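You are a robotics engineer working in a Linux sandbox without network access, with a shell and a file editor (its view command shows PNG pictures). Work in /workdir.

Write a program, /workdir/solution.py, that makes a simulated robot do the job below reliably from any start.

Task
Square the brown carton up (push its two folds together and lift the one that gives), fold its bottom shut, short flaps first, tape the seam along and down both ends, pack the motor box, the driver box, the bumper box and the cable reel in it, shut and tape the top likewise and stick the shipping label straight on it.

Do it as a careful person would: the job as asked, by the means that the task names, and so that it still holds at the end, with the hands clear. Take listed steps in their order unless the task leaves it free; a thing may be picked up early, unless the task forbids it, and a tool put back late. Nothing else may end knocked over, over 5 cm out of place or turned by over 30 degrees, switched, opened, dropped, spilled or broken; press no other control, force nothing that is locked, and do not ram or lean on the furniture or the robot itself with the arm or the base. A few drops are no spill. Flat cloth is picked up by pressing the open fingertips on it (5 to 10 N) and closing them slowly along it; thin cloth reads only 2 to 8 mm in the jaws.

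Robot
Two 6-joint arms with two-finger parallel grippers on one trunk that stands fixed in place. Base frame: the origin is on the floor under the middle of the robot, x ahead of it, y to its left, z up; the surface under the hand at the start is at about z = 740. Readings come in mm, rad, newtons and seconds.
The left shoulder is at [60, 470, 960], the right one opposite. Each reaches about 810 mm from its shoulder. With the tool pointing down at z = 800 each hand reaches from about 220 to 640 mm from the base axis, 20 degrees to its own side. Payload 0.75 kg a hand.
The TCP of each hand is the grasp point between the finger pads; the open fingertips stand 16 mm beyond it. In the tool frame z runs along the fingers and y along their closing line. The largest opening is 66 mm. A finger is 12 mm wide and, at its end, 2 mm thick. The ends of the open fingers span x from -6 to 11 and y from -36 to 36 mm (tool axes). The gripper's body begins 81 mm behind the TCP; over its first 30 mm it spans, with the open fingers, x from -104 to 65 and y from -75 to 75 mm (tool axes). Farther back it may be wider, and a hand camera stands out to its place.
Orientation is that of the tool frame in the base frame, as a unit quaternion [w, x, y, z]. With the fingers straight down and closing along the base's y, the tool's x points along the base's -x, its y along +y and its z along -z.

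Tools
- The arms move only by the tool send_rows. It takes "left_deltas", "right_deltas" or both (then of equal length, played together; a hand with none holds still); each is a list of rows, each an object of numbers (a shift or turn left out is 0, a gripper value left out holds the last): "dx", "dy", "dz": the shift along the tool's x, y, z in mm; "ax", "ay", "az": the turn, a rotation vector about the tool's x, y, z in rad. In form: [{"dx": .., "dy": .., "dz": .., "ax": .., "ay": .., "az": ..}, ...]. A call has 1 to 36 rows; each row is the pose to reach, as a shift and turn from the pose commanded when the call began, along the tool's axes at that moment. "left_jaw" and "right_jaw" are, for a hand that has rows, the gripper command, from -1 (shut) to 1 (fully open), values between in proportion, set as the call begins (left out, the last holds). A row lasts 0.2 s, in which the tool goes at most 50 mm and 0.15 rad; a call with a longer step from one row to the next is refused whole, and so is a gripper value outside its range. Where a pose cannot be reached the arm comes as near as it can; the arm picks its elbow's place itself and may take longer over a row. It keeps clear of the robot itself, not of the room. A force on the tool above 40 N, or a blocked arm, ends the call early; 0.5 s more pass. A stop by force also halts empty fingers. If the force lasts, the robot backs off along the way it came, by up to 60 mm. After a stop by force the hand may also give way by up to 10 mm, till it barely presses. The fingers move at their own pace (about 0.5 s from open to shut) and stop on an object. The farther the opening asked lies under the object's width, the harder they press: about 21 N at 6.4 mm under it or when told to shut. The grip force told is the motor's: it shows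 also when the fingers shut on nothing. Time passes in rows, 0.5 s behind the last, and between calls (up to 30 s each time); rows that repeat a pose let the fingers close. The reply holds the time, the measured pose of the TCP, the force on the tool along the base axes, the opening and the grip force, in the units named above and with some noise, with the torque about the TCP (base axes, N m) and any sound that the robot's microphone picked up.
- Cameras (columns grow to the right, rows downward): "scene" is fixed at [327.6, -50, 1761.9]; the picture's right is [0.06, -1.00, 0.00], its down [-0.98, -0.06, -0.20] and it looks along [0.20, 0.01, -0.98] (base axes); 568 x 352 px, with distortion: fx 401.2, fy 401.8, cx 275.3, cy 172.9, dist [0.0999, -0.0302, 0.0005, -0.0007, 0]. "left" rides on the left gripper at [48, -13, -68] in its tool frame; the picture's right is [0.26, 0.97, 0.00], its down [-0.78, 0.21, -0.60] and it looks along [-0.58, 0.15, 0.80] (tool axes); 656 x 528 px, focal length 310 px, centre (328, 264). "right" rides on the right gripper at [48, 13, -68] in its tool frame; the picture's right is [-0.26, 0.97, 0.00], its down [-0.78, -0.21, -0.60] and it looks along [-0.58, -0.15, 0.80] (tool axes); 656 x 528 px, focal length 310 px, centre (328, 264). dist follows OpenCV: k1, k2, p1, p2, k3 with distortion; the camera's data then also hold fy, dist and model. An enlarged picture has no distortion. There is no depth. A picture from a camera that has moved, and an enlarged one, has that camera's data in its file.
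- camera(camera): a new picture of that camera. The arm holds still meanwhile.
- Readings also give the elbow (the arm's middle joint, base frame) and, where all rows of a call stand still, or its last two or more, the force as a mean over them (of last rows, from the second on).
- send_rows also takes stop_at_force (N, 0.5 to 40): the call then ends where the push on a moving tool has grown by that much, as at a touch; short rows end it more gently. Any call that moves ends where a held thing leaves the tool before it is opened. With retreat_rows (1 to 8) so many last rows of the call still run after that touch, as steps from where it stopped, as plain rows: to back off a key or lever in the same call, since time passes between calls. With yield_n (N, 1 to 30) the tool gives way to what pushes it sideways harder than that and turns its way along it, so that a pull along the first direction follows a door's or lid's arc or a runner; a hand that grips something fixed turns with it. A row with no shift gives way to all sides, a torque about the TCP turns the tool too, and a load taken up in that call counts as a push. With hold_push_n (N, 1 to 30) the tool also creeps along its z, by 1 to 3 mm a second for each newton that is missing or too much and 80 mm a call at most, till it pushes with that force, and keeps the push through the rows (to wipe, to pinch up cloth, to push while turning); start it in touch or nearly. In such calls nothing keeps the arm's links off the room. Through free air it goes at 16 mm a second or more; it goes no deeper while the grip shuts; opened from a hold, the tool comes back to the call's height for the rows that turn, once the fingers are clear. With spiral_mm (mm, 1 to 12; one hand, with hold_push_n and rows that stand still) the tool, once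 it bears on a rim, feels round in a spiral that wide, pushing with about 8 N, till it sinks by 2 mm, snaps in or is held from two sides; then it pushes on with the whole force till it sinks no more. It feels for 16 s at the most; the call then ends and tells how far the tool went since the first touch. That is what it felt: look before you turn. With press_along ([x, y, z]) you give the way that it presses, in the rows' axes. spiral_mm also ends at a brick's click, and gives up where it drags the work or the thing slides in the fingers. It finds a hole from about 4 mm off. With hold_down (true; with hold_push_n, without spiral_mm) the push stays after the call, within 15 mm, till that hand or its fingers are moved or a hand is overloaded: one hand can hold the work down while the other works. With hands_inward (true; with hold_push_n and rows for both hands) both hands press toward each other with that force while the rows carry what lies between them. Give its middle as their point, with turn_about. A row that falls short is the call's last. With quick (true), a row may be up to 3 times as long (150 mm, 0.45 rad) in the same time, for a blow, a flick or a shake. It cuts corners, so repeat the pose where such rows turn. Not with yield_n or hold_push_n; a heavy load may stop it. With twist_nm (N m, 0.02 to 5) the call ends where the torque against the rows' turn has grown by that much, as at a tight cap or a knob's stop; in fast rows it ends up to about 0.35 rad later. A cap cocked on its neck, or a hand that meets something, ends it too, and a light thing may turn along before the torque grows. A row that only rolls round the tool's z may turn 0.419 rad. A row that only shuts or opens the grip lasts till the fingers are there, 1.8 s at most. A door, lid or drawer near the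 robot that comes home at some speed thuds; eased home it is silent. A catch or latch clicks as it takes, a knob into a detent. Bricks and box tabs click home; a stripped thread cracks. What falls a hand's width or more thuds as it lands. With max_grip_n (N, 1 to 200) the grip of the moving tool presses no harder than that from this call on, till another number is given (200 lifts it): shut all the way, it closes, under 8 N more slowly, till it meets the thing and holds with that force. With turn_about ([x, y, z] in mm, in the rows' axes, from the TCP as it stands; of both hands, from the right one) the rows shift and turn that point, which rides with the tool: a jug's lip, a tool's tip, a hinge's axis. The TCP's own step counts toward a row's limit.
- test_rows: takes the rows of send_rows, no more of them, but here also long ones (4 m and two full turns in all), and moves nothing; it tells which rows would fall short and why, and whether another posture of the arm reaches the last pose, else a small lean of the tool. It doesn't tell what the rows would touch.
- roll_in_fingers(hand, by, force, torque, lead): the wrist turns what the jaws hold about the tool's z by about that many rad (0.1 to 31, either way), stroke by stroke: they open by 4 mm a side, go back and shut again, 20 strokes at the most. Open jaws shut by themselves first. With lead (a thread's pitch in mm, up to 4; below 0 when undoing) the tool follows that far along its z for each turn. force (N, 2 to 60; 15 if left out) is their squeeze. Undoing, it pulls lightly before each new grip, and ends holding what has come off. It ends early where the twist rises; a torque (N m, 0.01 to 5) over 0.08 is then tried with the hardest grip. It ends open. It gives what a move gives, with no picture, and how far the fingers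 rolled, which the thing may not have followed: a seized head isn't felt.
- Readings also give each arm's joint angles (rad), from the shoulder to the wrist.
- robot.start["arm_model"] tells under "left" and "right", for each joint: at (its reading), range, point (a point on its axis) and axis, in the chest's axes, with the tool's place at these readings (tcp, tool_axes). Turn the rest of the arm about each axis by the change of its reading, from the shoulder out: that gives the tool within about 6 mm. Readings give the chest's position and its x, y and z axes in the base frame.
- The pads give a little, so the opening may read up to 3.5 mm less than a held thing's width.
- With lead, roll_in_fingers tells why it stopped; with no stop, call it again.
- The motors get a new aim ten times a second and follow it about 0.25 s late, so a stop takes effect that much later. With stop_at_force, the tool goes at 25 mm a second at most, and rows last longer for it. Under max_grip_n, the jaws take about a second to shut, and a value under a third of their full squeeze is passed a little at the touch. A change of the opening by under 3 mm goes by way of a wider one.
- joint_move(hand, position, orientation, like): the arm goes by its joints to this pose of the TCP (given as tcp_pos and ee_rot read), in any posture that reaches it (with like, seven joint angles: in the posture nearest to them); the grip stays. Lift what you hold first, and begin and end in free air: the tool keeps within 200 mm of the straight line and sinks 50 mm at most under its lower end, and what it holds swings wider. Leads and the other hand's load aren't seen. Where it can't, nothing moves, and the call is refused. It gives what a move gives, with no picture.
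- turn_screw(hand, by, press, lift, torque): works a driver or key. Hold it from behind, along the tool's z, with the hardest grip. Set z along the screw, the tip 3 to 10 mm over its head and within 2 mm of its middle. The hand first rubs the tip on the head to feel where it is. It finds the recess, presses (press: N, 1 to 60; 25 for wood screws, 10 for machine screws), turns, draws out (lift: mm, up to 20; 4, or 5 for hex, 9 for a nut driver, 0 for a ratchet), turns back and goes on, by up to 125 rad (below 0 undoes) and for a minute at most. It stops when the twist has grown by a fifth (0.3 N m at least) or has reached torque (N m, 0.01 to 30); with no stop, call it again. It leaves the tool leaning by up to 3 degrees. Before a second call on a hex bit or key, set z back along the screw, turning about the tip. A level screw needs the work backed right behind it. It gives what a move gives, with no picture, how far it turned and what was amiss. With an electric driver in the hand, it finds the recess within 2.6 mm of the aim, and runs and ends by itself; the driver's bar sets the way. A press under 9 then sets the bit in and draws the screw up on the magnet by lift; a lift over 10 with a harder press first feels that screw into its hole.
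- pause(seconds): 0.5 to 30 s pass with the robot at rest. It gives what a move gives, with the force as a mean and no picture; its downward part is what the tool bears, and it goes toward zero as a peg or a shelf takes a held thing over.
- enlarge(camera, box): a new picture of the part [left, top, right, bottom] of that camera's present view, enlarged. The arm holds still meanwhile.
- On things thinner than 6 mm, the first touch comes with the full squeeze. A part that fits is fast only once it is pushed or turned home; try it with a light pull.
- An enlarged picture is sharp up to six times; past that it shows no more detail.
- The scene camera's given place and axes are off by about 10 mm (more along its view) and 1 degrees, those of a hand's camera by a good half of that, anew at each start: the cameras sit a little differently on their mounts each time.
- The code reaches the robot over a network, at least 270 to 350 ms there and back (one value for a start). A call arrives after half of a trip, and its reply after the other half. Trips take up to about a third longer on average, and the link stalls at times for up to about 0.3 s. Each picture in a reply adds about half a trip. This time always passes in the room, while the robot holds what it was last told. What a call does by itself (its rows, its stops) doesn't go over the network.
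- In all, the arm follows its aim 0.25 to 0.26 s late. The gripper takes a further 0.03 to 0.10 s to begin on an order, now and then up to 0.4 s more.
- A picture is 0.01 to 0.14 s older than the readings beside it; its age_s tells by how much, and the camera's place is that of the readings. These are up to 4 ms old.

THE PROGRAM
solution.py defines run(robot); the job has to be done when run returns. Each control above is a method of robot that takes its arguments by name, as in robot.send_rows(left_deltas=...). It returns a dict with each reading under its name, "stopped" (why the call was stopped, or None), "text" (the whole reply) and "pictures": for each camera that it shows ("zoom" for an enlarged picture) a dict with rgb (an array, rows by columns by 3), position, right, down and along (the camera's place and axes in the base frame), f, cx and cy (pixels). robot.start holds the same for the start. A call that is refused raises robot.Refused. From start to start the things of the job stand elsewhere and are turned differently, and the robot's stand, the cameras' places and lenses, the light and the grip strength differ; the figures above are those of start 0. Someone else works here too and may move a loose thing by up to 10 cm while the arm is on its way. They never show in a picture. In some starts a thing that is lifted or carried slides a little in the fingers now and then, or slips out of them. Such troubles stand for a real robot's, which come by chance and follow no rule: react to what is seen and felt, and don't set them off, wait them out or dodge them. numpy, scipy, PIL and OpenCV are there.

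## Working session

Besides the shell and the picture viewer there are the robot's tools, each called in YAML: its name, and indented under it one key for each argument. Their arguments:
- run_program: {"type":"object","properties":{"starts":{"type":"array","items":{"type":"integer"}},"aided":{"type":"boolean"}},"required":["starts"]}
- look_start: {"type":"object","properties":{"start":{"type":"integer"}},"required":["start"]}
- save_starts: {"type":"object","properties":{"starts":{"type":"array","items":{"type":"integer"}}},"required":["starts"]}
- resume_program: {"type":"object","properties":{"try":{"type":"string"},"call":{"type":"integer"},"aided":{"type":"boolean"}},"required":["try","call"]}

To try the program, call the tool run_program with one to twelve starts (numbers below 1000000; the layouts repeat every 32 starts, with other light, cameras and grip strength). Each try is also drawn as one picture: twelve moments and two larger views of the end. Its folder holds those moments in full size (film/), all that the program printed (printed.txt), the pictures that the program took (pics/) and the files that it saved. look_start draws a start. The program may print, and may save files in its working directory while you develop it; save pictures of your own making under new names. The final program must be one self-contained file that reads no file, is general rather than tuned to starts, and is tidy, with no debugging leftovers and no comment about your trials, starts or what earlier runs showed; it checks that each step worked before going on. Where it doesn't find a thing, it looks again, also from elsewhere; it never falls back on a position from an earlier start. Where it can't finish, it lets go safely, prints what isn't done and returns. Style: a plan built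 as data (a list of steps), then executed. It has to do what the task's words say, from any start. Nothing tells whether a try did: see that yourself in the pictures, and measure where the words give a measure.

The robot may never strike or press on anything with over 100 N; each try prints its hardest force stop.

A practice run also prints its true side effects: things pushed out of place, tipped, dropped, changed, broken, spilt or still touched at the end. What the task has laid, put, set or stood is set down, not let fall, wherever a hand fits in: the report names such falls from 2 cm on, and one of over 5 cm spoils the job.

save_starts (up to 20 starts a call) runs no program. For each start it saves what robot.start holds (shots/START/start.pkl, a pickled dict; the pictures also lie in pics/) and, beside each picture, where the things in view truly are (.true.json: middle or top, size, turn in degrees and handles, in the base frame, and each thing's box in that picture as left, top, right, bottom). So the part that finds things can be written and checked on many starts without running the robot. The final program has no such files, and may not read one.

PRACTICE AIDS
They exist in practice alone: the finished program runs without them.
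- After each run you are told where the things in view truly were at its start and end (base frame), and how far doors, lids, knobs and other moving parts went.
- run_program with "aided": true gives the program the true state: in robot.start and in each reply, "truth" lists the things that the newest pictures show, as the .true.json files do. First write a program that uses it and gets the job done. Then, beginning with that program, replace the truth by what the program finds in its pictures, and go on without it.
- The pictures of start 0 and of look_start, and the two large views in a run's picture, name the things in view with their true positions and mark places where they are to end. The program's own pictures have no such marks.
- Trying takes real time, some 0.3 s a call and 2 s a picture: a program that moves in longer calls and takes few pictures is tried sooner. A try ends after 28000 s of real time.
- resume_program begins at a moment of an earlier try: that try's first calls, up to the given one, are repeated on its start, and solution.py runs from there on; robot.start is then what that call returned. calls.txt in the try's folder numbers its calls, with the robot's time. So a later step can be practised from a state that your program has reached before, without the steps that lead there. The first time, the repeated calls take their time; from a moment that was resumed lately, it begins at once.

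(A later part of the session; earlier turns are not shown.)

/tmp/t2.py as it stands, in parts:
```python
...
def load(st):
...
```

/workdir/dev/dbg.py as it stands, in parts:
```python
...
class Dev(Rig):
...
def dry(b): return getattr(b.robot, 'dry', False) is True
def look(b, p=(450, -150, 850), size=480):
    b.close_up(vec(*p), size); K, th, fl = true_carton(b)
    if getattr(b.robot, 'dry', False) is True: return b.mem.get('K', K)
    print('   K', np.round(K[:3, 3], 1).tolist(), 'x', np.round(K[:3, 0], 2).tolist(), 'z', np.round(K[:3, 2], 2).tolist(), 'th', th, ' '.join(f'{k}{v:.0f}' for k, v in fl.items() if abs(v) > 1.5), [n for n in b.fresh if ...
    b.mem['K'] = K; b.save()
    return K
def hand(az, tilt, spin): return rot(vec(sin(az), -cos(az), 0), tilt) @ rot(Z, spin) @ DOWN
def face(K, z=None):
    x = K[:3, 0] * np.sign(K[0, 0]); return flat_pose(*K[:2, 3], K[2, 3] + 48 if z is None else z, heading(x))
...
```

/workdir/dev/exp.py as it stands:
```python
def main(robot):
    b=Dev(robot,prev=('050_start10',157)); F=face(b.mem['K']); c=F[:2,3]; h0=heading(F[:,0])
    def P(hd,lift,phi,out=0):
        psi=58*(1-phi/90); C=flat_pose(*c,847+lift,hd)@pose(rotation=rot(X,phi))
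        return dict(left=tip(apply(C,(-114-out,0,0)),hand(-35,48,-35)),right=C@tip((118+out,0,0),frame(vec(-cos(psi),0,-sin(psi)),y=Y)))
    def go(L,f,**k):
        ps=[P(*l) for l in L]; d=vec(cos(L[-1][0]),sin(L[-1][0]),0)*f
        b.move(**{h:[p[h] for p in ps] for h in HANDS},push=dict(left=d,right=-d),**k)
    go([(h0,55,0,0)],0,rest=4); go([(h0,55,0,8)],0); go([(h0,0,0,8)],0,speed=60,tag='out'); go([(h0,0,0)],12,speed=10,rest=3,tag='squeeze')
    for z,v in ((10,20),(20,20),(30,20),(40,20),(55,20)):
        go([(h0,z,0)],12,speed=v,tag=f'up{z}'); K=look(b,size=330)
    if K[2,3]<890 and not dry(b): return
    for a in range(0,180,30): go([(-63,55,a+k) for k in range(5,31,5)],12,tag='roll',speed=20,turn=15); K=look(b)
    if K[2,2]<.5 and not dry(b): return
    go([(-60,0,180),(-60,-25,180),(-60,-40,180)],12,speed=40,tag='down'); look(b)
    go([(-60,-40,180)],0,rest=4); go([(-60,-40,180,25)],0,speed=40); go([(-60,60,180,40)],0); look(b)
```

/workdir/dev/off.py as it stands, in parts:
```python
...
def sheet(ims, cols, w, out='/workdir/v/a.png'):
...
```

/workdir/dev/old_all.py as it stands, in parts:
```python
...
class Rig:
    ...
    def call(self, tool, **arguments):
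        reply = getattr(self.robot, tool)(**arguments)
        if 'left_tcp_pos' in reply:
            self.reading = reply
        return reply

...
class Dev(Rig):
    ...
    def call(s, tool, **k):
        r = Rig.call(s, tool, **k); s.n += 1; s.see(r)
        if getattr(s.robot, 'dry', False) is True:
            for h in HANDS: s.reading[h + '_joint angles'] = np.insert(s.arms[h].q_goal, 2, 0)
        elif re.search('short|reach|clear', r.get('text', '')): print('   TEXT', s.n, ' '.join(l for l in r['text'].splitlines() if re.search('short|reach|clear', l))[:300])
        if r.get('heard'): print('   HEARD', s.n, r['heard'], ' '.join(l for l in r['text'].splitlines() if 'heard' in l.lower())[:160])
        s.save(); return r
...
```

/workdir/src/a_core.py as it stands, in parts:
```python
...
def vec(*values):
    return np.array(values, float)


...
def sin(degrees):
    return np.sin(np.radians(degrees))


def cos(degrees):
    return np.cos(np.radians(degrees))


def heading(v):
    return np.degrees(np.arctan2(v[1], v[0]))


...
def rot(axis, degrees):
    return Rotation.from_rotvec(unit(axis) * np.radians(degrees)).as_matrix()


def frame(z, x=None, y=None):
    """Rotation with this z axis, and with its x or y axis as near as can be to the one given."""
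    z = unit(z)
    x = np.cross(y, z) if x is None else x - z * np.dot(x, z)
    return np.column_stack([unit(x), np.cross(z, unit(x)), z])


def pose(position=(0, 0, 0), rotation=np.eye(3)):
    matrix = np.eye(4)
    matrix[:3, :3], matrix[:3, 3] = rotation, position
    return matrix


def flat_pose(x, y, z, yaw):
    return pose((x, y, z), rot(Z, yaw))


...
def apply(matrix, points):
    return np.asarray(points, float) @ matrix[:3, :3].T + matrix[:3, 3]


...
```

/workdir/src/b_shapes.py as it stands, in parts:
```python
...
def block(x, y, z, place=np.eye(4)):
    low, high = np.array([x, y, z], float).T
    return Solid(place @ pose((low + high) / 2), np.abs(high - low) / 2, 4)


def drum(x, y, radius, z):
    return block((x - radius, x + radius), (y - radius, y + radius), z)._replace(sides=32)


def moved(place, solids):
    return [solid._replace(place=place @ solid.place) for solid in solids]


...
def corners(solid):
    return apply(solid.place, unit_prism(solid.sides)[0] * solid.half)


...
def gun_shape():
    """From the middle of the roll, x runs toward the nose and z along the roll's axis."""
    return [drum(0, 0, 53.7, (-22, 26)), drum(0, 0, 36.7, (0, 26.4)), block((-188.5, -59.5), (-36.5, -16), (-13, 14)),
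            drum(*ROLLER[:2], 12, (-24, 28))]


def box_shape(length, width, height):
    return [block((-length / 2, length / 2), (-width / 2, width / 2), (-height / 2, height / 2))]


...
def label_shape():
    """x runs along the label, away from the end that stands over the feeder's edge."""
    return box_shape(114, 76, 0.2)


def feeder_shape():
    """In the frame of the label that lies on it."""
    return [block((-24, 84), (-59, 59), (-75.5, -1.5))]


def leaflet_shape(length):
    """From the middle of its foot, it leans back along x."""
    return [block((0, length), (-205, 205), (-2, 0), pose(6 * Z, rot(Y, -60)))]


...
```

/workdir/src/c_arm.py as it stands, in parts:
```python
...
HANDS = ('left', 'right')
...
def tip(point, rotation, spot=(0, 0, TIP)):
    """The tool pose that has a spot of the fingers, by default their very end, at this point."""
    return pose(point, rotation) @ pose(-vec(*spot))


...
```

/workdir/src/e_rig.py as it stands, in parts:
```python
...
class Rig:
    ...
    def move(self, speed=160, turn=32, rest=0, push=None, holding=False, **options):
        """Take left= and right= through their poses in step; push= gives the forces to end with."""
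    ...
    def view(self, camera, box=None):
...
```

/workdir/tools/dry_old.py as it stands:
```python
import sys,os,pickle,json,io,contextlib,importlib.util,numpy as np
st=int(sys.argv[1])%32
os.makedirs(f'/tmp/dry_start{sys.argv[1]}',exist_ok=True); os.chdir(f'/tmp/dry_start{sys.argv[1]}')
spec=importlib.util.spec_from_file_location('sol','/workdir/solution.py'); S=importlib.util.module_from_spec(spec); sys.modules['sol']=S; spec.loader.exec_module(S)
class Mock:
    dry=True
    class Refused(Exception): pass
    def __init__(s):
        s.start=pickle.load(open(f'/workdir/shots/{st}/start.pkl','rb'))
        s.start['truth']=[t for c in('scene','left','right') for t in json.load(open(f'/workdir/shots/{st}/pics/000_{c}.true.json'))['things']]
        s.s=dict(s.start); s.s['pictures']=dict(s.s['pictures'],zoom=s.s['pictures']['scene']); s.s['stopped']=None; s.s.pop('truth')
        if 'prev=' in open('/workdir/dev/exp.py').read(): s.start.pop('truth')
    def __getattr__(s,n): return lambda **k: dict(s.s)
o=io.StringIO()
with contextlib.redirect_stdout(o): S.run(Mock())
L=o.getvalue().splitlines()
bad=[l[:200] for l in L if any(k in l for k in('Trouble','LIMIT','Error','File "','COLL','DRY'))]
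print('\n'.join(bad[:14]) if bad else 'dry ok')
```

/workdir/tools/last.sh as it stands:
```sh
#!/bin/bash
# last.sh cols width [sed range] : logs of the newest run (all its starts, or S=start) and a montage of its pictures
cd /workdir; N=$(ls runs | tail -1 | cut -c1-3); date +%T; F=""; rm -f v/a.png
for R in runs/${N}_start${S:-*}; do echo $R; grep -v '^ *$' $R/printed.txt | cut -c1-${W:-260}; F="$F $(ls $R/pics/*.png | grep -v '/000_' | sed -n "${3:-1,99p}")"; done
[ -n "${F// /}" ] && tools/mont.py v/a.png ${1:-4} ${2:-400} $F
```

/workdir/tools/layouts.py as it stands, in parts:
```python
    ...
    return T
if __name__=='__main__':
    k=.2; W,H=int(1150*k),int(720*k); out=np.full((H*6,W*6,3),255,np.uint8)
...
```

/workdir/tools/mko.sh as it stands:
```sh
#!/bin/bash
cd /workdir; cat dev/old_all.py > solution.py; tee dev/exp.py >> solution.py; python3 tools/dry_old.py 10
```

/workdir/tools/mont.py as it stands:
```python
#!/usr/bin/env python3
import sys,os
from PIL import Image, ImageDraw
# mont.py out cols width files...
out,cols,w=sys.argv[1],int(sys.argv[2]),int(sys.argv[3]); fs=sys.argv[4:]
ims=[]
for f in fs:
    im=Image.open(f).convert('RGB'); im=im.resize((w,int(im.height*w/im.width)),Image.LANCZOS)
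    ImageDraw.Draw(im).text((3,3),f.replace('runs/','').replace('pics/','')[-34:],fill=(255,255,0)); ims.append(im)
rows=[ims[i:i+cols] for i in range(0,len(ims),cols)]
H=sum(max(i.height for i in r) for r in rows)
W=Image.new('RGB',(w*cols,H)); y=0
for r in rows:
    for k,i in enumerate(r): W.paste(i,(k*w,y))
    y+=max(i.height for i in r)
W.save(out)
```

resume_program:
  try: "050_start10"
  call: 157
  aided: true

```text
start 10: the program ran to its end; ended at 378 s after 14 calls; force stops 0; side effects: none; picture: runs/053_start10/film.png
truly, at the start (base frame, mm): brown carton middle [470.0, -125.0, 742.0], turned -90.0 degrees; motor box middle [311.0, 81.0, 759.0], turned -171.0 degrees; brown carton inside top [428.0, -125.0, 818.0], turned -90.0 degrees; driver box middle [320.0, 238.0, 751.0], turned 98.0 degrees; bumper box middle [414.0, 36.0, 756.0], turned -30.0 degrees; cable reel middle [467.0, 207.0, 757.0], turned -19.0 degrees; shipping label middle [600.0, 100.0, 815.0], turned -90.0 degrees; brown carton left bottom flap middle [388.0, -90.0, 748.0], turned to 0.0 degrees (shut 90.0, open 0.0); brown carton front bottom flap middle [384.0, -125.0, 742.0], turned to 0.0 degrees (shut 90.0, open 0.0); brown carton back bottom flap middle [384.0, -275.0, 751.0], turned to 0.0 degrees (shut 90.0, open 0.0); brown carton left wall middle [470.0, -90.0, 748.0], turned to 2.0 degrees (shut 90.0, open 0.0); brown carton back wall middle [470.0, -275.0, 751.0], turned to 178.0 degrees (shut 90.0, open 0.0); label feeder middle [626.0, 100.0, 777.0], turned -90.0 degrees; brown carton left top flap middle [552.0, -90.0, 748.0], turned to 0.0 degrees (shut 90.0, open 0.0); brown carton front top flap middle [556.0, -125.0, 742.0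], turned to 0.0 degrees (shut 90.0, open 0.0); brown carton back top flap middle [556.0, -275.0, 751.0], turned to 0.0 degrees (shut 90.0, open 0.0)
truly, at the end (base frame, mm): brown carton middle [498.0, -99.0, 865.0], turned 119.0 degrees; motor box middle [311.0, 81.0, 759.0], turned -171.0 degrees; brown carton inside top [431.0, -136.0, 907.0], turned 119.0 degrees; driver box middle [320.0, 238.0, 751.0], turned 98.0 degrees; bumper box middle [417.0, 51.0, 756.0], turned -15.0 degrees; cable reel middle [467.0, 207.0, 757.0], turned -19.0 degrees; shipping label middle [600.0, 100.0, 815.0], turned -90.0 degrees; brown carton right bottom flap middle [393.0, -70.0, 909.0], turned to 89.9 degrees (shut 90.0, open 0.0); brown carton left wall middle [484.0, -232.0, 867.0], turned to 88.2 degrees (shut 90.0, open 0.0); brown carton left bottom flap middle [467.0, -198.0, 911.0], turned to 89.9 degrees (shut 90.0, open 0.0); brown carton right wall middle [375.0, -37.0, 864.0], turned to 88.2 degrees (shut 90.0, open 0.0); brown carton back bottom flap middle [395.0, -151.0, 914.0], turned to 89.9 degrees (shut 90.0, open 0.0); brown carton front bottom flap middle [465.0, -117.0, 913.0], turned to 90.2 degrees (shut 90.0, open 0.0); brown carton left top flap middle [485.0, -233.0, 784.0], turned to 0.0 degrees (shut 90.0, open 0.0); brown carton right top flap middle [376.0, -38.0, 781.0], turned to -0.0 degrees (shut 90.0, open 0.0); brown carton back wall middle [362.0, -170.0, 865.0], turned to 91.8 degrees (shut 90.0, open 0.0)
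truly, parts that move: brown carton left bottom flap turns from 90 (shut) to 0 (open) degrees: 0 at the start, 0 to 90 on the way, 89.9 at the end; brown carton front bottom flap turns from 90 (shut) to 0 (open) degrees: 0 at the start, 0 to 90.3 on the way, 90.2 at the end; brown carton back bottom flap turns from 90 (shut) to 0 (open) degrees: 0 at the start, 0 to 90 on the way, 89.9 at the end; brown carton left wall turns from 90 (shut) to 0 (open) degrees: 2 at the start, 2 to 88.2 on the way, 88.2 at the end; brown carton back wall turns from 90 (shut) to 0 (open) degrees: 178 at the start, 91.8 to 178 on the way, 91.8 at the end; brown carton left top flap turns from 90 (shut) to 0 (open) degrees: 0 at the start, 0 to 0 on the way, 0 at the end; brown carton front top flap turns from 90 (shut) to 0 (open) degrees: 0 at the start, 0 to 0 on the way, 0 at the end; brown carton back top flap turns from 90 (shut) to 0 (open) degrees: 0 at the start, 0 to 0 on the way, 0 at the end
```

```bash
cd /workdir; tools/last.sh 4 400
```

```text
19:03:32
runs/053_start10
[160 t=366] out |l p[363 -20 857] e[1.6 1.1 -1. ] F[0 -1 2] w0.0 |r p[489 -256 860] e[0.4 0.7 -0.4] F[1 2 3] w66.1
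[161 t=368] squeeze |l p[368 -28 856] e[2.8 0.8 -1.6] F[-11 22 2] w0.0 |r p[485 -254 858] e[-0.1 -4.9 -3.1] F[14 -11 -3] w66.1
[162 t=369] up10 |l p[369 -28 870] e[4.2 0.8 2. ] F[-7 13 -4] w0.0 |r p[486 -254 871] e[1. -5.3 0.5] F[5 -13 -4] w66.1
   K [431.5, -136.6, 864.0] x [0.48, -0.88, 0.0] z [-0.0, -0.0, -1.0] th 88.2 lB90 bB90 rB90 fB90 
[164 t=371] up20 |l p[369 -28 878] e[4.1 0.4 0.6] F[-6 15 -4] w0.0 |r p[485 -255 880] e[-0. -5.6 -0.7] F[7 -13 -4] w66.1
   K [431.2, -137.0, 864.0] x [0.48, -0.88, -0.0] z [-0.0, -0.0, -1.0] th 88.2 lB90 bB90 rB90 fB90 
[166 t=373] up30 |l p[369 -29 890] e[4. -0.1 2.1] F[-6 14 -6] w0.0 |r p[485 -255 891] e[0. -5.7 0.4] F[6 -13 -4] w66.1
   K [431.0, -137.0, 864.0] x [0.48, -0.88, -0.0] z [-0.0, -0.0, -1.0] th 88.2 lB90 bB90 rB90 fB90 
[168 t=375] up40 |l p[369 -29 899] e[3.9 -0.2 1.6] F[-6 14 -4] w0.0 |r p[485 -255 902] e[0.4 -5.6 1.5] F[9 -11 -4] w66.1
   K [431.4, -137.0, 864.0] x [0.48, -0.88, -0.0] z [-0.0, -0.0, -1.0] th 88.2 lB90 bB90 rB90 fB90 
[170 t=377] up55 |l p[369 -30 916] e[3.6 -1.3 3.2] F[-7 14 -4] w0.0 |r p[486 -255 915] e[1.5 -6. -0.4] F[6 -13 -4] w66.1
   K [430.4, -135.8, 864.9] x [0.49, -0.87, 0.01] z [0.0, -0.01, -1.0] th 88.2 lB90 bB90 rB90 fB90 
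```

View /workdir/v/a.png

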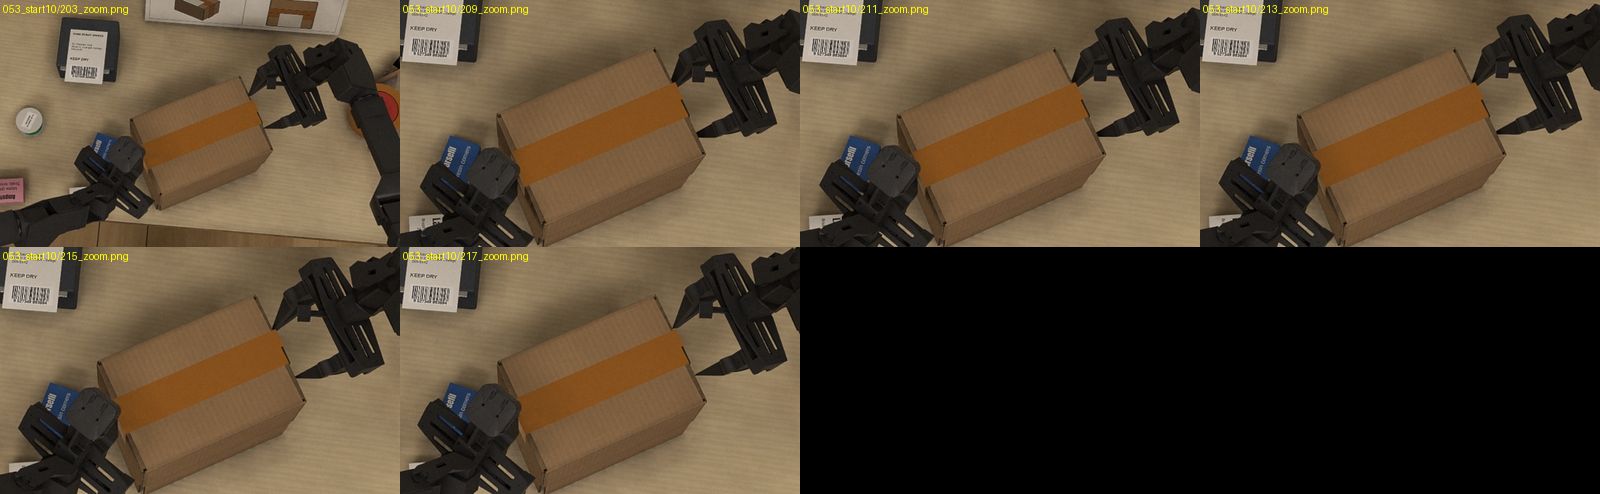

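```bash
cd /workdir; tools/mko.sh <<'E'
def main(robot):
    b=Dev(robot,prev=('050_start10',157)); F=face(b.mem['K']); c=F[:2,3]; h0=heading(F[:,0]); az=-35
    def P(hd,lift,phi,out=0):
        psi=58*(1-phi/90); C=flat_pose(*c,847+lift,hd)@pose(rotation=rot(X,phi))
        return dict(left=tip(apply(C,(-114-out,0,0)),hand(az,48,az)),right=C@tip((118+out,0,0),frame(vec(-cos(psi),0,-sin(psi)),y=Y)))
    def go(L,f,**k):
        ps=[P(*l) for l in L]; d=vec(cos(L[-1][0]),sin(L[-1][0]),0)*f
        b.move(**{h:[p[h] for p in ps] for h in HANDS},push=dict(left=d,right=-d),**k)
    go([(h0,55,0,0)],0,rest=4); go([(h0,55,0,20),(h0,130,0,30)],0,left_jaw=1,right_jaw=-1,rest=3); go([(h0,55,0,20)],0,left_jaw=-1,right_jaw=1,rest=3)
    for az in (-35,h0):
        go([(h0,0,0,12)],0,speed=60,tag='out'); go([(h0,0,0)],12,speed=10,rest=3,tag='squeeze')
        go([(h0,20,0)],12,speed=20,tag=f'up'); K=look(b,size=330)
        if K[2,3]>875: break
        b.view('left'); b.view('right')
        go([(h0,20,0)],0,rest=4); go([(h0,20,0,12)],0); F=face(K); c=F[:2,3]
    else:
        if not dry(b): return
    go([(h0,55,0)],12,speed=20,tag=f'up'); K=look(b,size=330)
    if K[2,3]<890 and not dry(b): return
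    for a in range(0,180,30): go([(-63,55,a+k) for k in range(5,31,5)],12,tag='roll',speed=20,turn=15); K=look(b)
    if K[2,2]<.5 and not dry(b): return
    go([(-60,0,180),(-60,-25,180),(-60,-40,180)],12,speed=40,tag='down'); look(b)
    go([(-60,-40,180)],0,rest=4); go([(-60,-40,180,25)],0,speed=40); go([(-60,60,180,40)],0); look(b)
E
```

```text
LIMIT/JUMP left [346.4   4.  892.7] [1.02, 0.38, 1.87, -2.16, -0.09, 2.06] [1.02, 0.45, 1.87, -1.39, -0.08, 1.28]
```

resume_program:
  try: "050_start10"
  call: 157
  aided: true

```text
start 10: the program ran to its end; ended at 410 s after 29 calls; force stops 0; side effects: spares carton right is still touched; spares carton left is still touched; spares carton left top is still touched; picture: runs/054_start10/film.png
truly, at the start (base frame, mm): brown carton middle [470.0, -125.0, 742.0], turned -90.0 degrees; motor box middle [311.0, 81.0, 759.0], turned -171.0 degrees; brown carton inside top [428.0, -125.0, 818.0], turned -90.0 degrees; driver box middle [320.0, 238.0, 751.0], turned 98.0 degrees; bumper box middle [414.0, 36.0, 756.0], turned -30.0 degrees; cable reel middle [467.0, 207.0, 757.0], turned -19.0 degrees; shipping label middle [600.0, 100.0, 815.0], turned -90.0 degrees; brown carton left bottom flap middle [388.0, -90.0, 748.0], turned to 0.0 degrees (shut 90.0, open 0.0); brown carton front bottom flap middle [384.0, -125.0, 742.0], turned to 0.0 degrees (shut 90.0, open 0.0); brown carton back bottom flap middle [384.0, -275.0, 751.0], turned to 0.0 degrees (shut 90.0, open 0.0); brown carton left wall middle [470.0, -90.0, 748.0], turned to 2.0 degrees (shut 90.0, open 0.0); brown carton back wall middle [470.0, -275.0, 751.0], turned to 178.0 degrees (shut 90.0, open 0.0); label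 feeder middle [626.0, 100.0, 777.0], turned -90.0 degrees; brown carton left top flap middle [552.0, -90.0, 748.0], turned to 0.0 degrees (shut 90.0, open 0.0); brown carton front top flap middle [556.0, -125.0, 742.0], turned to 0.0 degrees (shut 90.0, open 0.0); brown carton back top flap middle [556.0, -275.0, 751.0], turned to 0.0 degrees (shut 90.0, open 0.0)
truly, at the end (base frame, mm): brown carton middle [420.0, -164.0, 972.0], turned 115.0 degrees; motor box middle [311.0, 81.0, 759.0], turned -171.0 degrees; driver box middle [320.0, 238.0, 751.0], turned 98.0 degrees; bumper box middle [417.0, 51.0, 756.0], turned -15.0 degrees; cable reel middle [467.0, 207.0, 757.0], turned -19.0 degrees; shipping label middle [600.0, 100.0, 815.0], turned -90.0 degrees; brown carton right wall middle [393.0, -41.0, 916.0], turned to 88.2 degrees (shut 90.0, open 0.0); brown carton left wall middle [487.0, -242.0, 887.0], turned to 88.2 degrees (shut 90.0, open 0.0); brown carton left top flap middle [558.0, -213.0, 917.0], turned to 0.0 degrees (shut 90.0, open 0.0); brown carton right top flap middle [464.0, -12.0, 945.0], turned to -0.0 degrees (shut 90.0, open 0.0); brown carton left bottom flap middle [432.0, -224.0, 877.0], turned to 89.9 degrees (shut 90.0, open 0.0); brown carton front bottom flap middle [389.0, -171.0, 920.0], turned to 90.2 degrees (shut 90.0, open 0.0); brown carton back bottom flap middle [408.0, -147.0, 849.0], turned to 89.7 degrees (shut 90.0, open 0.0); brown carton front top flap middle [494.0, -133.0, 1003.0], turned to 1.0 degrees (shut 90.0, open 0.0); brown carton back wall middle [461.0, -120.0, 831.0], turned to 91.8 degrees (shut 90.0, open 0.0); brown carton back top flap middle [535.0, -89.0, 862.0], turned to 0.0 degrees (shut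 90.0, open 0.0)
truly, parts that move: brown carton left bottom flap turns from 90 (shut) to 0 (open) degrees: 0 at the start, 0 to 90 on the way, 89.9 at the end; brown carton front bottom flap turns from 90 (shut) to 0 (open) degrees: 0 at the start, 0 to 90.3 on the way, 90.2 at the end; brown carton back bottom flap turns from 90 (shut) to 0 (open) degrees: 0 at the start, 0 to 90 on the way, 89.7 at the end; brown carton left wall turns from 90 (shut) to 0 (open) degrees: 2 at the start, 2 to 88.2 on the way, 88.2 at the end; brown carton back wall turns from 90 (shut) to 0 (open) degrees: 178 at the start, 91.8 to 178 on the way, 91.8 at the end; brown carton left top flap turns from 90 (shut) to 0 (open) degrees: 0 at the start, 0 to 0 on the way, 0 at the end; brown carton front top flap turns from 90 (shut) to 0 (open) degrees: 0 at the start, 0 to 1 on the way, 1 at the end; brown carton back top flap turns from 90 (shut) to 0 (open) degrees: 0 at the start, 0 to 0 on the way, 0 at the end
```

```bash
cd /workdir; tools/last.sh 4 400
```

```text
19:10:04
runs/054_start10
[161 t=369] out |l p[360 -17 857] e[0.4 0.9 -0.2] F[-2 5 3] w0.0 |r p[491 -260 861] e[1.2 -0.4 0.8] F[2 1 2] w65.8
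[162 t=372] squeeze |l p[368 -27 857] e[2.9 1.5 -0.9] F[-11 21 2] w0.0 |r p[485 -253 861] e[0.3 -3.8 0.3] F[15 -11 -2] w65.8
[163 t=373] up |l p[368 -29 878] e[3.2 -0. 0.1] F[-8 15 -4] w0.0 |r p[485 -255 880] e[0.1 -5.9 -0.8] F[5 -13 -4] w65.8
   K [439.0, -133.0, 873.3] x [0.48, -0.88, -0.0] z [-0.12, -0.06, -0.99] th 88.2 lB90 bB90 rB90 fB90 
LIMIT/JUMP left [372.7 -11.8 861.7] [1.02, 0.52, 1.77, -0.1, 0.01, 0.05] [1.06, 0.51, 1.77, -1.33, 0.1, 1.38]
LIMIT/JUMP left [376.  -10.3 857.7] [0.98, 0.53, 1.76, 1.41, 0.1, -1.54] [1.02, 0.52, 1.77, -0.1, 0.01, 0.05]
[169 t=380] out |l p[378 -8 856] e[2. 2.2 -2. ] F[-3 4 3] w0.0 |r p[504 -257 861] e[1.3 -0.7 0. ] F[-8 -2 1] w65.8
[170 t=382] squeeze |l p[390 -21 863] e[8.3 0.3 5.4] F[-12 19 8] w0.0 |r p[497 -254 860] e[0.6 -8.1 -1. ] F[11 -14 -3] w65.8
[171 t=384] up |l p[390 -21 884] e[8.2 -0.4 6.7] F[-8 12 -2] w0.0 |r p[499 -254 879] e[1.7 -8.3 -1.6] F[7 -13 -5] w65.8
   K [442.6, -137.7, 881.5] x [0.48, -0.88, -0.05] z [-0.02, 0.04, -1.0] th 88.2 lB90 bB90 rB90 fB90 
[173 t=388] up |l p[390 -23 922] e[8.4 -2.5 9.5] F[-6 12 -2] w0.0 |r p[499 -255 913] e[2.4 -9.5 -3. ] F[6 -14 -6] w65.8
   K [442.4, -139.6, 917.0] x [0.48, -0.88, -0.07] z [-0.03, 0.06, -1.0] th 88.2 lB90 bB90 rB90 fB90 
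[175 t=391] roll |l p[390 -24 924] e[8.3 -2.9 11.6] F[-8 12 -1] w0.0 |r p[496 -258 911] e[2. -6.4 0.2] F[7 -15 1] w65.8
   K [443.4, -140.0, 921.0] x [0.49, -0.87, -0.04] z [0.09, 0.1, -0.99] th 88.2 lB90 bB90 rB90 fB90 
[177 t=395] roll |l p[391 -24 926] e[9.7 -2.8 13.6] F[-8 12 -1] w0.0 |r p[496 -256 907] e[0.7 -2.8 2.4] F[1 -13 2] w65.8
   K [439.1, -142.0, 920.0] x [0.46, -0.89, -0.01] z [0.54, 0.29, -0.79] th 88.2 lB90 bB90 rB90 fB90 
[179 t=399] roll |l p[392 -24 927] e[10. -3.2 14.5] F[-5 9 -2] w0.0 |r p[500 -255 902] e[-0.3 -2.9 -0.1] F[-4 -11 4] w65.8
   K [436.1, -143.7, 914.6] x [0.43, -0.9, -0.02] z [0.83, 0.4, -0.39] th 88.2 lB90 bB90 rB90 fB90 
[181 t=402] roll |l p[393 -24 929] e[11.4 -3.1 16.5] F[-5 10 -2] w0.0 |r p[504 -253 904] e[0.7 -3. -1.1] F[-3 -13 2] w65.8
   K [432.7, -144.5, 909.7] x [0.37, -0.93, -0.05] z [0.92, 0.37, -0.12] th 88.2 lB90 bB90 rB90 fB90 
[183 t=406] roll |l p[393 -24 930] e[11.5 -3.3 16.9] F[-6 9 0] w0.0 |r p[505 -252 908] e[2.3 -5.1 -3. ] F[20 -9 -4] w65.8
   K [436.6, -142.0, 902.2] x [0.36, -0.93, -0.11] z [0.89, 0.31, 0.35] th 88.2 lB90 bB90 rB90 fB90 
[185 t=410] roll |l p[390 -27 931] e[8.5 -6.2 18.5] F[-5 9 0] w0.0 |r p[499 -253 914] e[2.2 -6.9 -1.8] F[15 -9 -4] w65.8
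   K [440.0, -141.9, 901.3] x [0.42, -0.9, -0.13] z [0.86, 0.35, 0.36] th 88.2 lB90 bB90 rB90 fB90 
```

View /workdir/v/a.png

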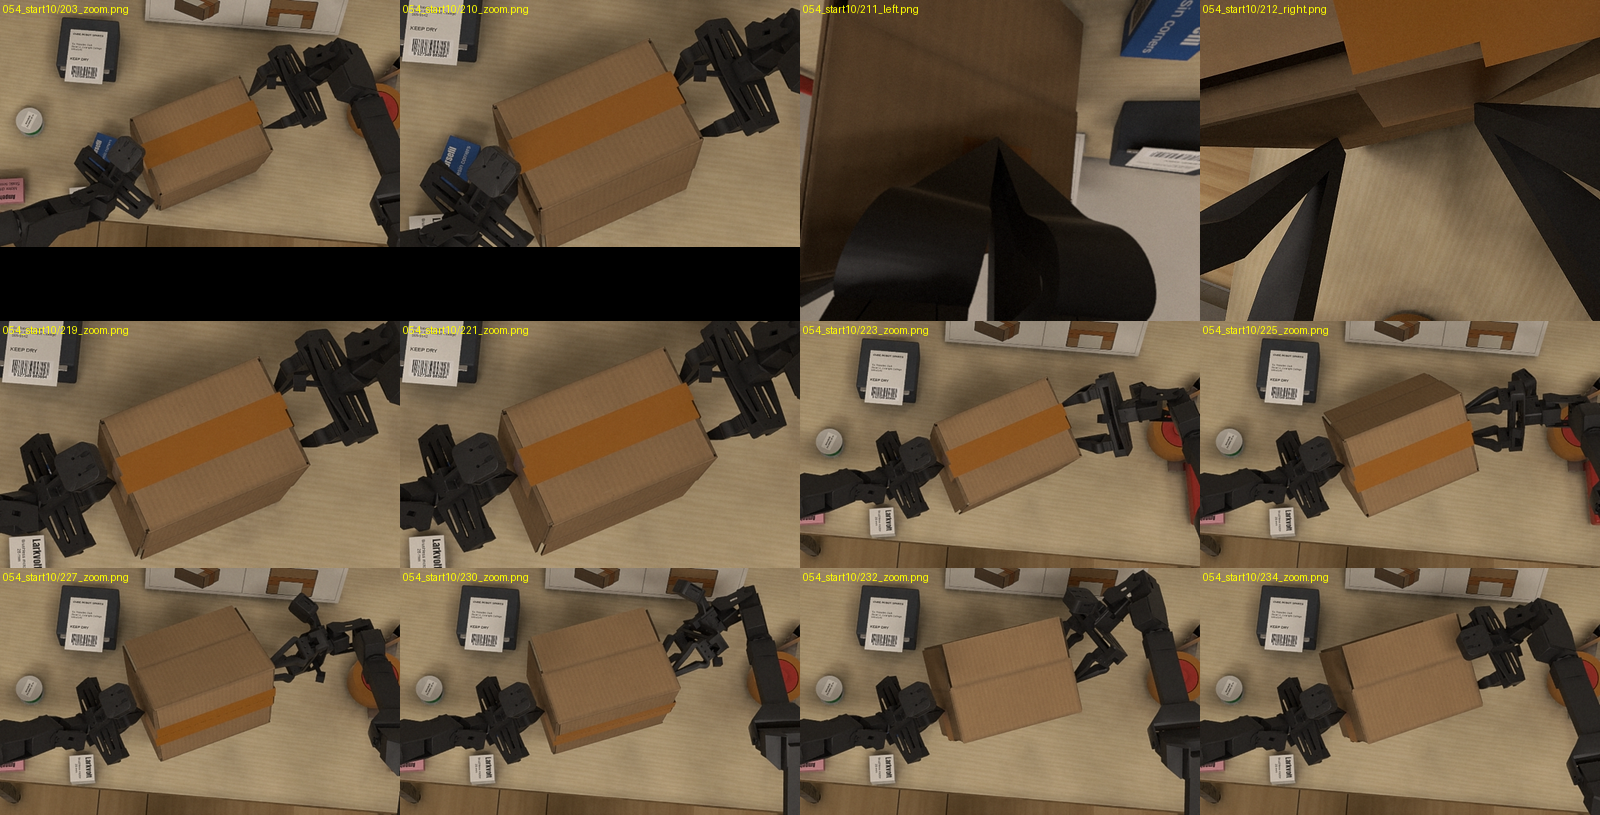

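```bash
cd /workdir
tools/mko.sh <<'E'
def main(robot):
    b=Dev(robot,prev=('050_start10',147)); F=face(b.mem['K'])
    def P(y,z,out=0):
        return dict(left=F@tip((-116-out,y,z-172),rot(Z,12)@hand(0,48,0),(-2,0,16)),right=F@tip((116+out,y,z-172),rot(Z,-12)@frame(vec(-cos(55),0,-sin(55)),y=Y),(9,0,16)))
    def go(L,f,**k):
        ps=[P(*l) for l in L]; d=F[:3,0]*f
        b.move(**{h:[p[h] for p in ps] for h in HANDS},push=dict(left=d,right=-d),**k)
    print(P(0,0)['left'][:3,0],P(0,0)['right'][:3,0])
    go([(0,107,14),(-35,92,12)],0,left_jaw=-1,right_jaw=-1,speed=60,tag='out'); go([(-35,92,-1)],0,speed=20); go([(-35,92,-2)],8,speed=2,rest=3,tag='squeeze'); look(b)
    for y,z in ((-30,105),(-20,120),(-10,135),(0,150),(0,170)):
        go([(y,z,-2)],8,speed=30,tag=f'up{z}'); K=look(b)
    b.call('pause',seconds=3); look(b)
    for y,z in ((-25,150),(-10,140),(15,134),(35,120),(40,105),(40,82)):
        go([(y,z,-2)],8,speed=30,tag=f'dn{z}'); K=look(b)
    go([(40,82,-2)],0,rest=4); go([(40,82,25)],0,speed=40); go([(40,200,40)],0); look(b)
E
```

```text
  File "/workdir/solution.py", line 407, in move
  File "/workdir/solution.py", line 288, in move
  File "/workdir/solution.py", line 427, in solve
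  File "/workdir/solution.py", line 170, in solve
    raise Trouble(f'the {self.name} arm cannot reach {np.round(target[:3, 3])}')
sol.Trouble: the right arm cannot reach [ 549. -188.  871.]
```

resume_program:
  try: "050_start10"
  call: 147
  aided: true

```text
start 10: the program ran to its end; ended at 378 s after 22 calls; force stops 0; side effects: spares carton right is still touched; spares carton left is still touched; picture: runs/055_start10/film.png
truly, at the start (base frame, mm): brown carton middle [470.0, -125.0, 742.0], turned -90.0 degrees; motor box middle [311.0, 81.0, 759.0], turned -171.0 degrees; brown carton inside top [428.0, -125.0, 818.0], turned -90.0 degrees; driver box middle [320.0, 238.0, 751.0], turned 98.0 degrees; bumper box middle [414.0, 36.0, 756.0], turned -30.0 degrees; cable reel middle [467.0, 207.0, 757.0], turned -19.0 degrees; shipping label middle [600.0, 100.0, 815.0], turned -90.0 degrees; brown carton left bottom flap middle [388.0, -90.0, 748.0], turned to 0.0 degrees (shut 90.0, open 0.0); brown carton front bottom flap middle [384.0, -125.0, 742.0], turned to 0.0 degrees (shut 90.0, open 0.0); brown carton back bottom flap middle [384.0, -275.0, 751.0], turned to 0.0 degrees (shut 90.0, open 0.0); brown carton left wall middle [470.0, -90.0, 748.0], turned to 2.0 degrees (shut 90.0, open 0.0); brown carton back wall middle [470.0, -275.0, 751.0], turned to 178.0 degrees (shut 90.0, open 0.0); label feeder middle [626.0, 100.0, 777.0], turned -90.0 degrees; brown carton left top flap middle [552.0, -90.0, 748.0], turned to 0.0 degrees (shut 90.0, open 0.0); brown carton front top flap middle [556.0, -125.0, 742.0], turned to 0.0 degrees (shut 90.0, open 0.0); brown carton back top flap middle [556.0, -275.0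, 751.0], turned to 0.0 degrees (shut 90.0, open 0.0)
truly, at the end (base frame, mm): brown carton middle [408.0, -167.0, 769.0], turned 144.0 degrees; motor box middle [311.0, 81.0, 759.0], turned -171.0 degrees; driver box middle [320.0, 238.0, 751.0], turned 98.0 degrees; bumper box middle [417.0, 51.0, 756.0], turned -15.0 degrees; cable reel middle [467.0, 207.0, 757.0], turned -19.0 degrees; shipping label middle [600.0, 100.0, 815.0], turned -90.0 degrees; brown carton left wall middle [522.0, -197.0, 832.0], turned to 88.2 degrees (shut 90.0, open 0.0); brown carton right wall middle [342.0, -64.0, 832.0], turned to 88.2 degrees (shut 90.0, open 0.0); brown carton right top flap middle [302.0, -118.0, 879.0], turned to -0.0 degrees (shut 90.0, open 0.0); brown carton left top flap middle [482.0, -251.0, 879.0], turned to -0.0 degrees (shut 90.0, open 0.0); brown carton right bottom flap middle [395.0, -57.0, 807.0], turned to 89.9 degrees (shut 90.0, open 0.0); brown carton back wall middle [456.0, -94.0, 895.0], turned to 91.8 degrees (shut 90.0, open 0.0); brown carton back top flap middle [414.0, -150.0, 944.0], turned to -0.3 degrees (shut 90.0, open 0.0); brown carton back bottom flap middle [467.0, -79.0, 836.0], turned to 89.9 degrees (shut 90.0, open 0.0); brown carton front bottom flap middle [444.0, -118.0, 773.0], turned to 90.2 degrees (shut 90.0, open 0.0); brown carton front top flap middle [366.0, -223.0, 819.0], turned to 1.2 degrees (shut 90.0, open 0.0)
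truly, parts that move: brown carton left bottom flap turns from 90 (shut) to 0 (open) degrees: 0 at the start, 0 to 90.2 on the way, 89.9 at the end; brown carton front bottom flap turns from 90 (shut) to 0 (open) degrees: 0 at the start, 0 to 90.3 on the way, 90.2 at the end; brown carton back bottom flap turns from 90 (shut) to 0 (open) degrees: 0 at the start, 0 to 90.2 on the way, 89.9 at the end; brown carton left wall turns from 90 (shut) to 0 (open) degrees: 2 at the start, 2 to 88.2 on the way, 88.2 at the end; brown carton back wall turns from 90 (shut) to 0 (open) degrees: 178 at the start, 91.8 to 178 on the way, 91.8 at the end; brown carton left top flap turns from 90 (shut) to 0 (open) degrees: 0 at the start, 0 to 0 on the way, -0 at the end; brown carton front top flap turns from 90 (shut) to 0 (open) degrees: 0 at the start, 0 to 3 on the way, 1.2 at the end; brown carton back top flap turns from 90 (shut) to 0 (open) degrees: 0 at the start, -1.3 to 0 on the way, -0.3 at the end
```

```bash
cd /workdir; W=150 tools/last.sh 5 320
```

```text
19:15:34
runs/055_start10
[-0.6  0.3 -0.7] [-0.6  0.6  0.6]
[148 t=352] out |l p[288 -87 842] e[-0.5 0.5 0.7] F[-1 8 2] w0.0 |r p[522 -250 840] e[-0.5 1. 0.4] F[12 3 -2] w0.0
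[150 t=356] squeeze |l p[301 -97 842] e[1. -1.2 1.2] F[-10 16 2] w0.0 |r p[509 -242 842] e[-1.7 0.3 1.8] F[18 -3 -2] w0.0
   K [427.5, -136.8, 864.0] x [0.82, -0.57, -0.0] z [-0.0, 0.0, -1.0] th 88.2 lB90 bB90 rB90 fB90 
[152 t=358] up105 |l p[304 -90 854] e[1.5 1.6 -0.2] F[-4 -5 -3] w0.0 |r p[512 -239 856] e[-2.3 -0.2 3.5] F[3 -5 -4] w0.0
   K [433.2, -127.4, 871.4] x [0.83, -0.56, -0.01] z [-0.06, -0.07, -1.0] th 88.2 lB90 bB90 rB90 fB90 
[154 t=360] up120 |l p[311 -82 869] e[2.1 1.7 -0.2] F[-4 -6 -3] w0.0 |r p[517 -231 867] e[-3. -0.6 -0.5] F[-6 -8 0] w0.0
   K [440.2, -118.3, 879.8] x [0.83, -0.56, -0.04] z [-0.13, -0.13, -0.98] th 88.2 lB90 bB90 rB90 fB90 
[156 t=362] up135 |l p[315 -75 885] e[0.7 0.3 0.7] F[-4 -6 -3] w0.0 |r p[522 -224 882] e[-2.7 -1.7 -0.7] F[-6 -8 -1] w0.0
   K [446.5, -108.0, 887.2] x [0.83, -0.55, -0.05] z [-0.22, -0.25, -0.94] th 88.2 lB90 bB90 rB90 fB90 
[158 t=364] up150 |l p[321 -67 900] e[1.3 -0.1 0.3] F[-4 -4 -3] w0.0 |r p[529 -215 897] e[-2.3 -1.2 -1. ] F[-6 -9 0] w0.0
   K [453.4, -98.2, 890.9] x [0.83, -0.56, -0.05] z [-0.33, -0.42, -0.84] th 88.2 lB90 bB90 rB90 
[160 t=366] up170 |l p[321 -67 921] e[1.1 0.2 2. ] F[-8 5 -4] w0.0 |r p[529 -214 920] e[-1.4 -0.3 2.5] F[4 -6 -4] w0.0
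   K [427.1, -131.2, 858.2] x [0.81, -0.59, -0.07] z [-0.51, -0.75, 0.43] th 88.2 lB90 bB90 rB90 fB90 
   K [427.1, -131.2, 860.1] x [0.81, -0.58, -0.07] z [-0.5, -0.75, 0.43] th 88.2 lB90 bB90 rB90 fB90 
[164 t=373] dn150 |l p[306 -88 898] e[0.5 -0.3 -0.7] F[-8 13 0] w0.0 |r p[515 -234 900] e[-1.9 0.4 1.6] F[18 0 -1] w0.0
   K [414.3, -150.4, 838.0] x [0.81, -0.58, -0.06] z [-0.51, -0.76, 0.4] th 88.2 lB90 bB90 rB90 fB90 
[166 t=375] dn140 |l p[315 -75 891] e[0.6 0.7 1.4] F[-5 -5 -2] w0.0 |r p[523 -222 889] e[-2.5 -0. 0.6] F[-6 -8 -1] w0.0
   K [421.8, -142.2, 833.7] x [0.8, -0.6, -0.02] z [-0.53, -0.72, 0.44] th 88.2 lB90 bB90 rB90 fB90 
[168 t=377] dn134 |l p[329 -56 888] e[0.2 -1.7 4.4] F[-4 -4 -1] w0.0 |r p[537 -202 883] e[-2. -0.8 0.7] F[-7 -10 0] w0.0
   K [431.9, -130.4, 831.8] x [0.8, -0.6, 0.0] z [-0.49, -0.66, 0.57] th 88.2 lB90 bB90 rB90 fB90 
[169 t=377] STOP dn120 |l p[329 -56 888] e[-11.1 -18.2 18.4] F[-4 -4 -1] w0.0 |r p[537 -202 883] e[-11.1 -14. 11.9] F[-7 -10 0] w0.0
ed=30,tag=f'dn{z}'); K=look(b)
  File "solution.py", line 492, in go
    b.move(**{h:[p[h] for p in ps] for h in HANDS},push=dict(left=d,right=-d),**k)
  File "solution.py", line 407, in move
    try: Rig.move(s, **k)
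  File "solution.py", line 288, in move
    wanted = arm.command(arm.solve(arm.goal, arm.q_goal), arm.push)
  File "solution.py", line 427, in solve
    q = _solve(self, target, near, wrist_up)
  File "solution.py", line 170, in solve
    raise Trouble(f'the {self.name} arm cannot reach {np.round(target[:3, 3])}')
<run_path>.Trouble: the right arm cannot reach [ 549. -188.  871.]
```

View /workdir/v/a.png

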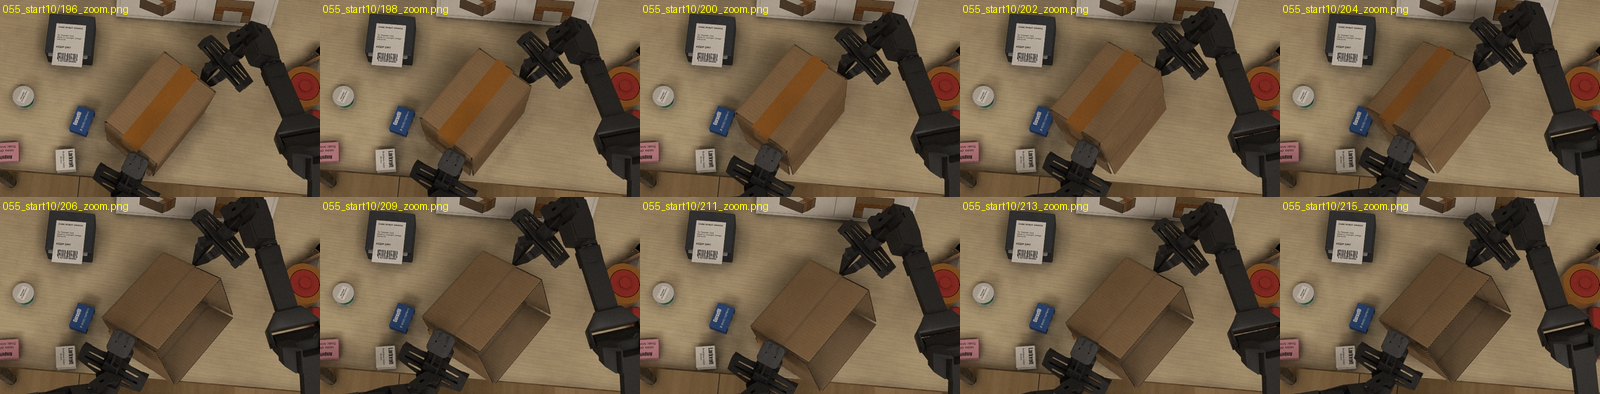

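```bash
cd /workdir
cat > /tmp/lay.py <<'E'
exec(open('/workdir/dev/off.py').read())
L=pickle.load(open('/workdir/dev/layouts.pkl','rb'))
SZ={'motor box':(52,48,38),'driver box':(72,48,22),'bumper box':(66,46,32),'cable reel':(54,54,34)}
def px(p): p=np.asarray(p); return np.int32(np.column_stack([(520-p[:,1])*.3,(900-p[:,0])*.3])*8)
def canvas(): return np.full((255,400,3),255,np.uint8)
def poly(im,solids,col,fill=True):
    for s in solids:
        h=cv2.convexHull(px(corners(s) if isinstance(s,Solid) else s))
        cv2.fillConvexPoly(im,h,col,cv2.LINE_AA,3) if fill else cv2.polylines(im,[h],True,col,1,cv2.LINE_AA,3)
def base(s,goods=True,flat=True):
    l=L[s]; im=canvas(); t=l['table']
    poly(im,[block((t[0],1000),t[1:],(0,1))],(235,225,190)); poly(im,[block((0,175),(-800,800),(0,1))],(120,120,120)); poly(im,[drum(60,470,20,(0,1)),drum(60,-470,20,(0,1))],(0,0,0))
    poly(im,moved(flat_pose(*l['leaflet'][:2],740,l['leaflet'][2]),leaflet_shape(270)),(180,180,220))
    poly(im,moved(flat_pose(*l['gun'][:2],769,l['gun'][2]),gun_shape()),(220,0,0))
    if flat: poly(im,[block((-124,124),(-260,110),(0,1),flat_pose(*l['flat'][:2],740,l['flat'][2]))],(190,140,90))
    P=flat_pose(*l['label'][:2],815,l['label'][2]); poly(im,moved(P,feeder_shape()),(40,40,40)); poly(im,moved(P,label_shape()),(200,200,200))
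    if goods:
        for n,g in l['goods'].items(): poly(im,moved(flat_pose(*g[:2],750,g[2]),box_shape(*SZ[n])),(0,100,255))
    cv2.putText(im,str(s),(4,20),0,.7,(0,0,0),2); return im
if __name__=='__main__': sheet([base(s) for s in range(32)],5,400)
E
python3 /tmp/lay.py; cp /tmp/lay.py dev/lay.py
```

```text
(no output)
```

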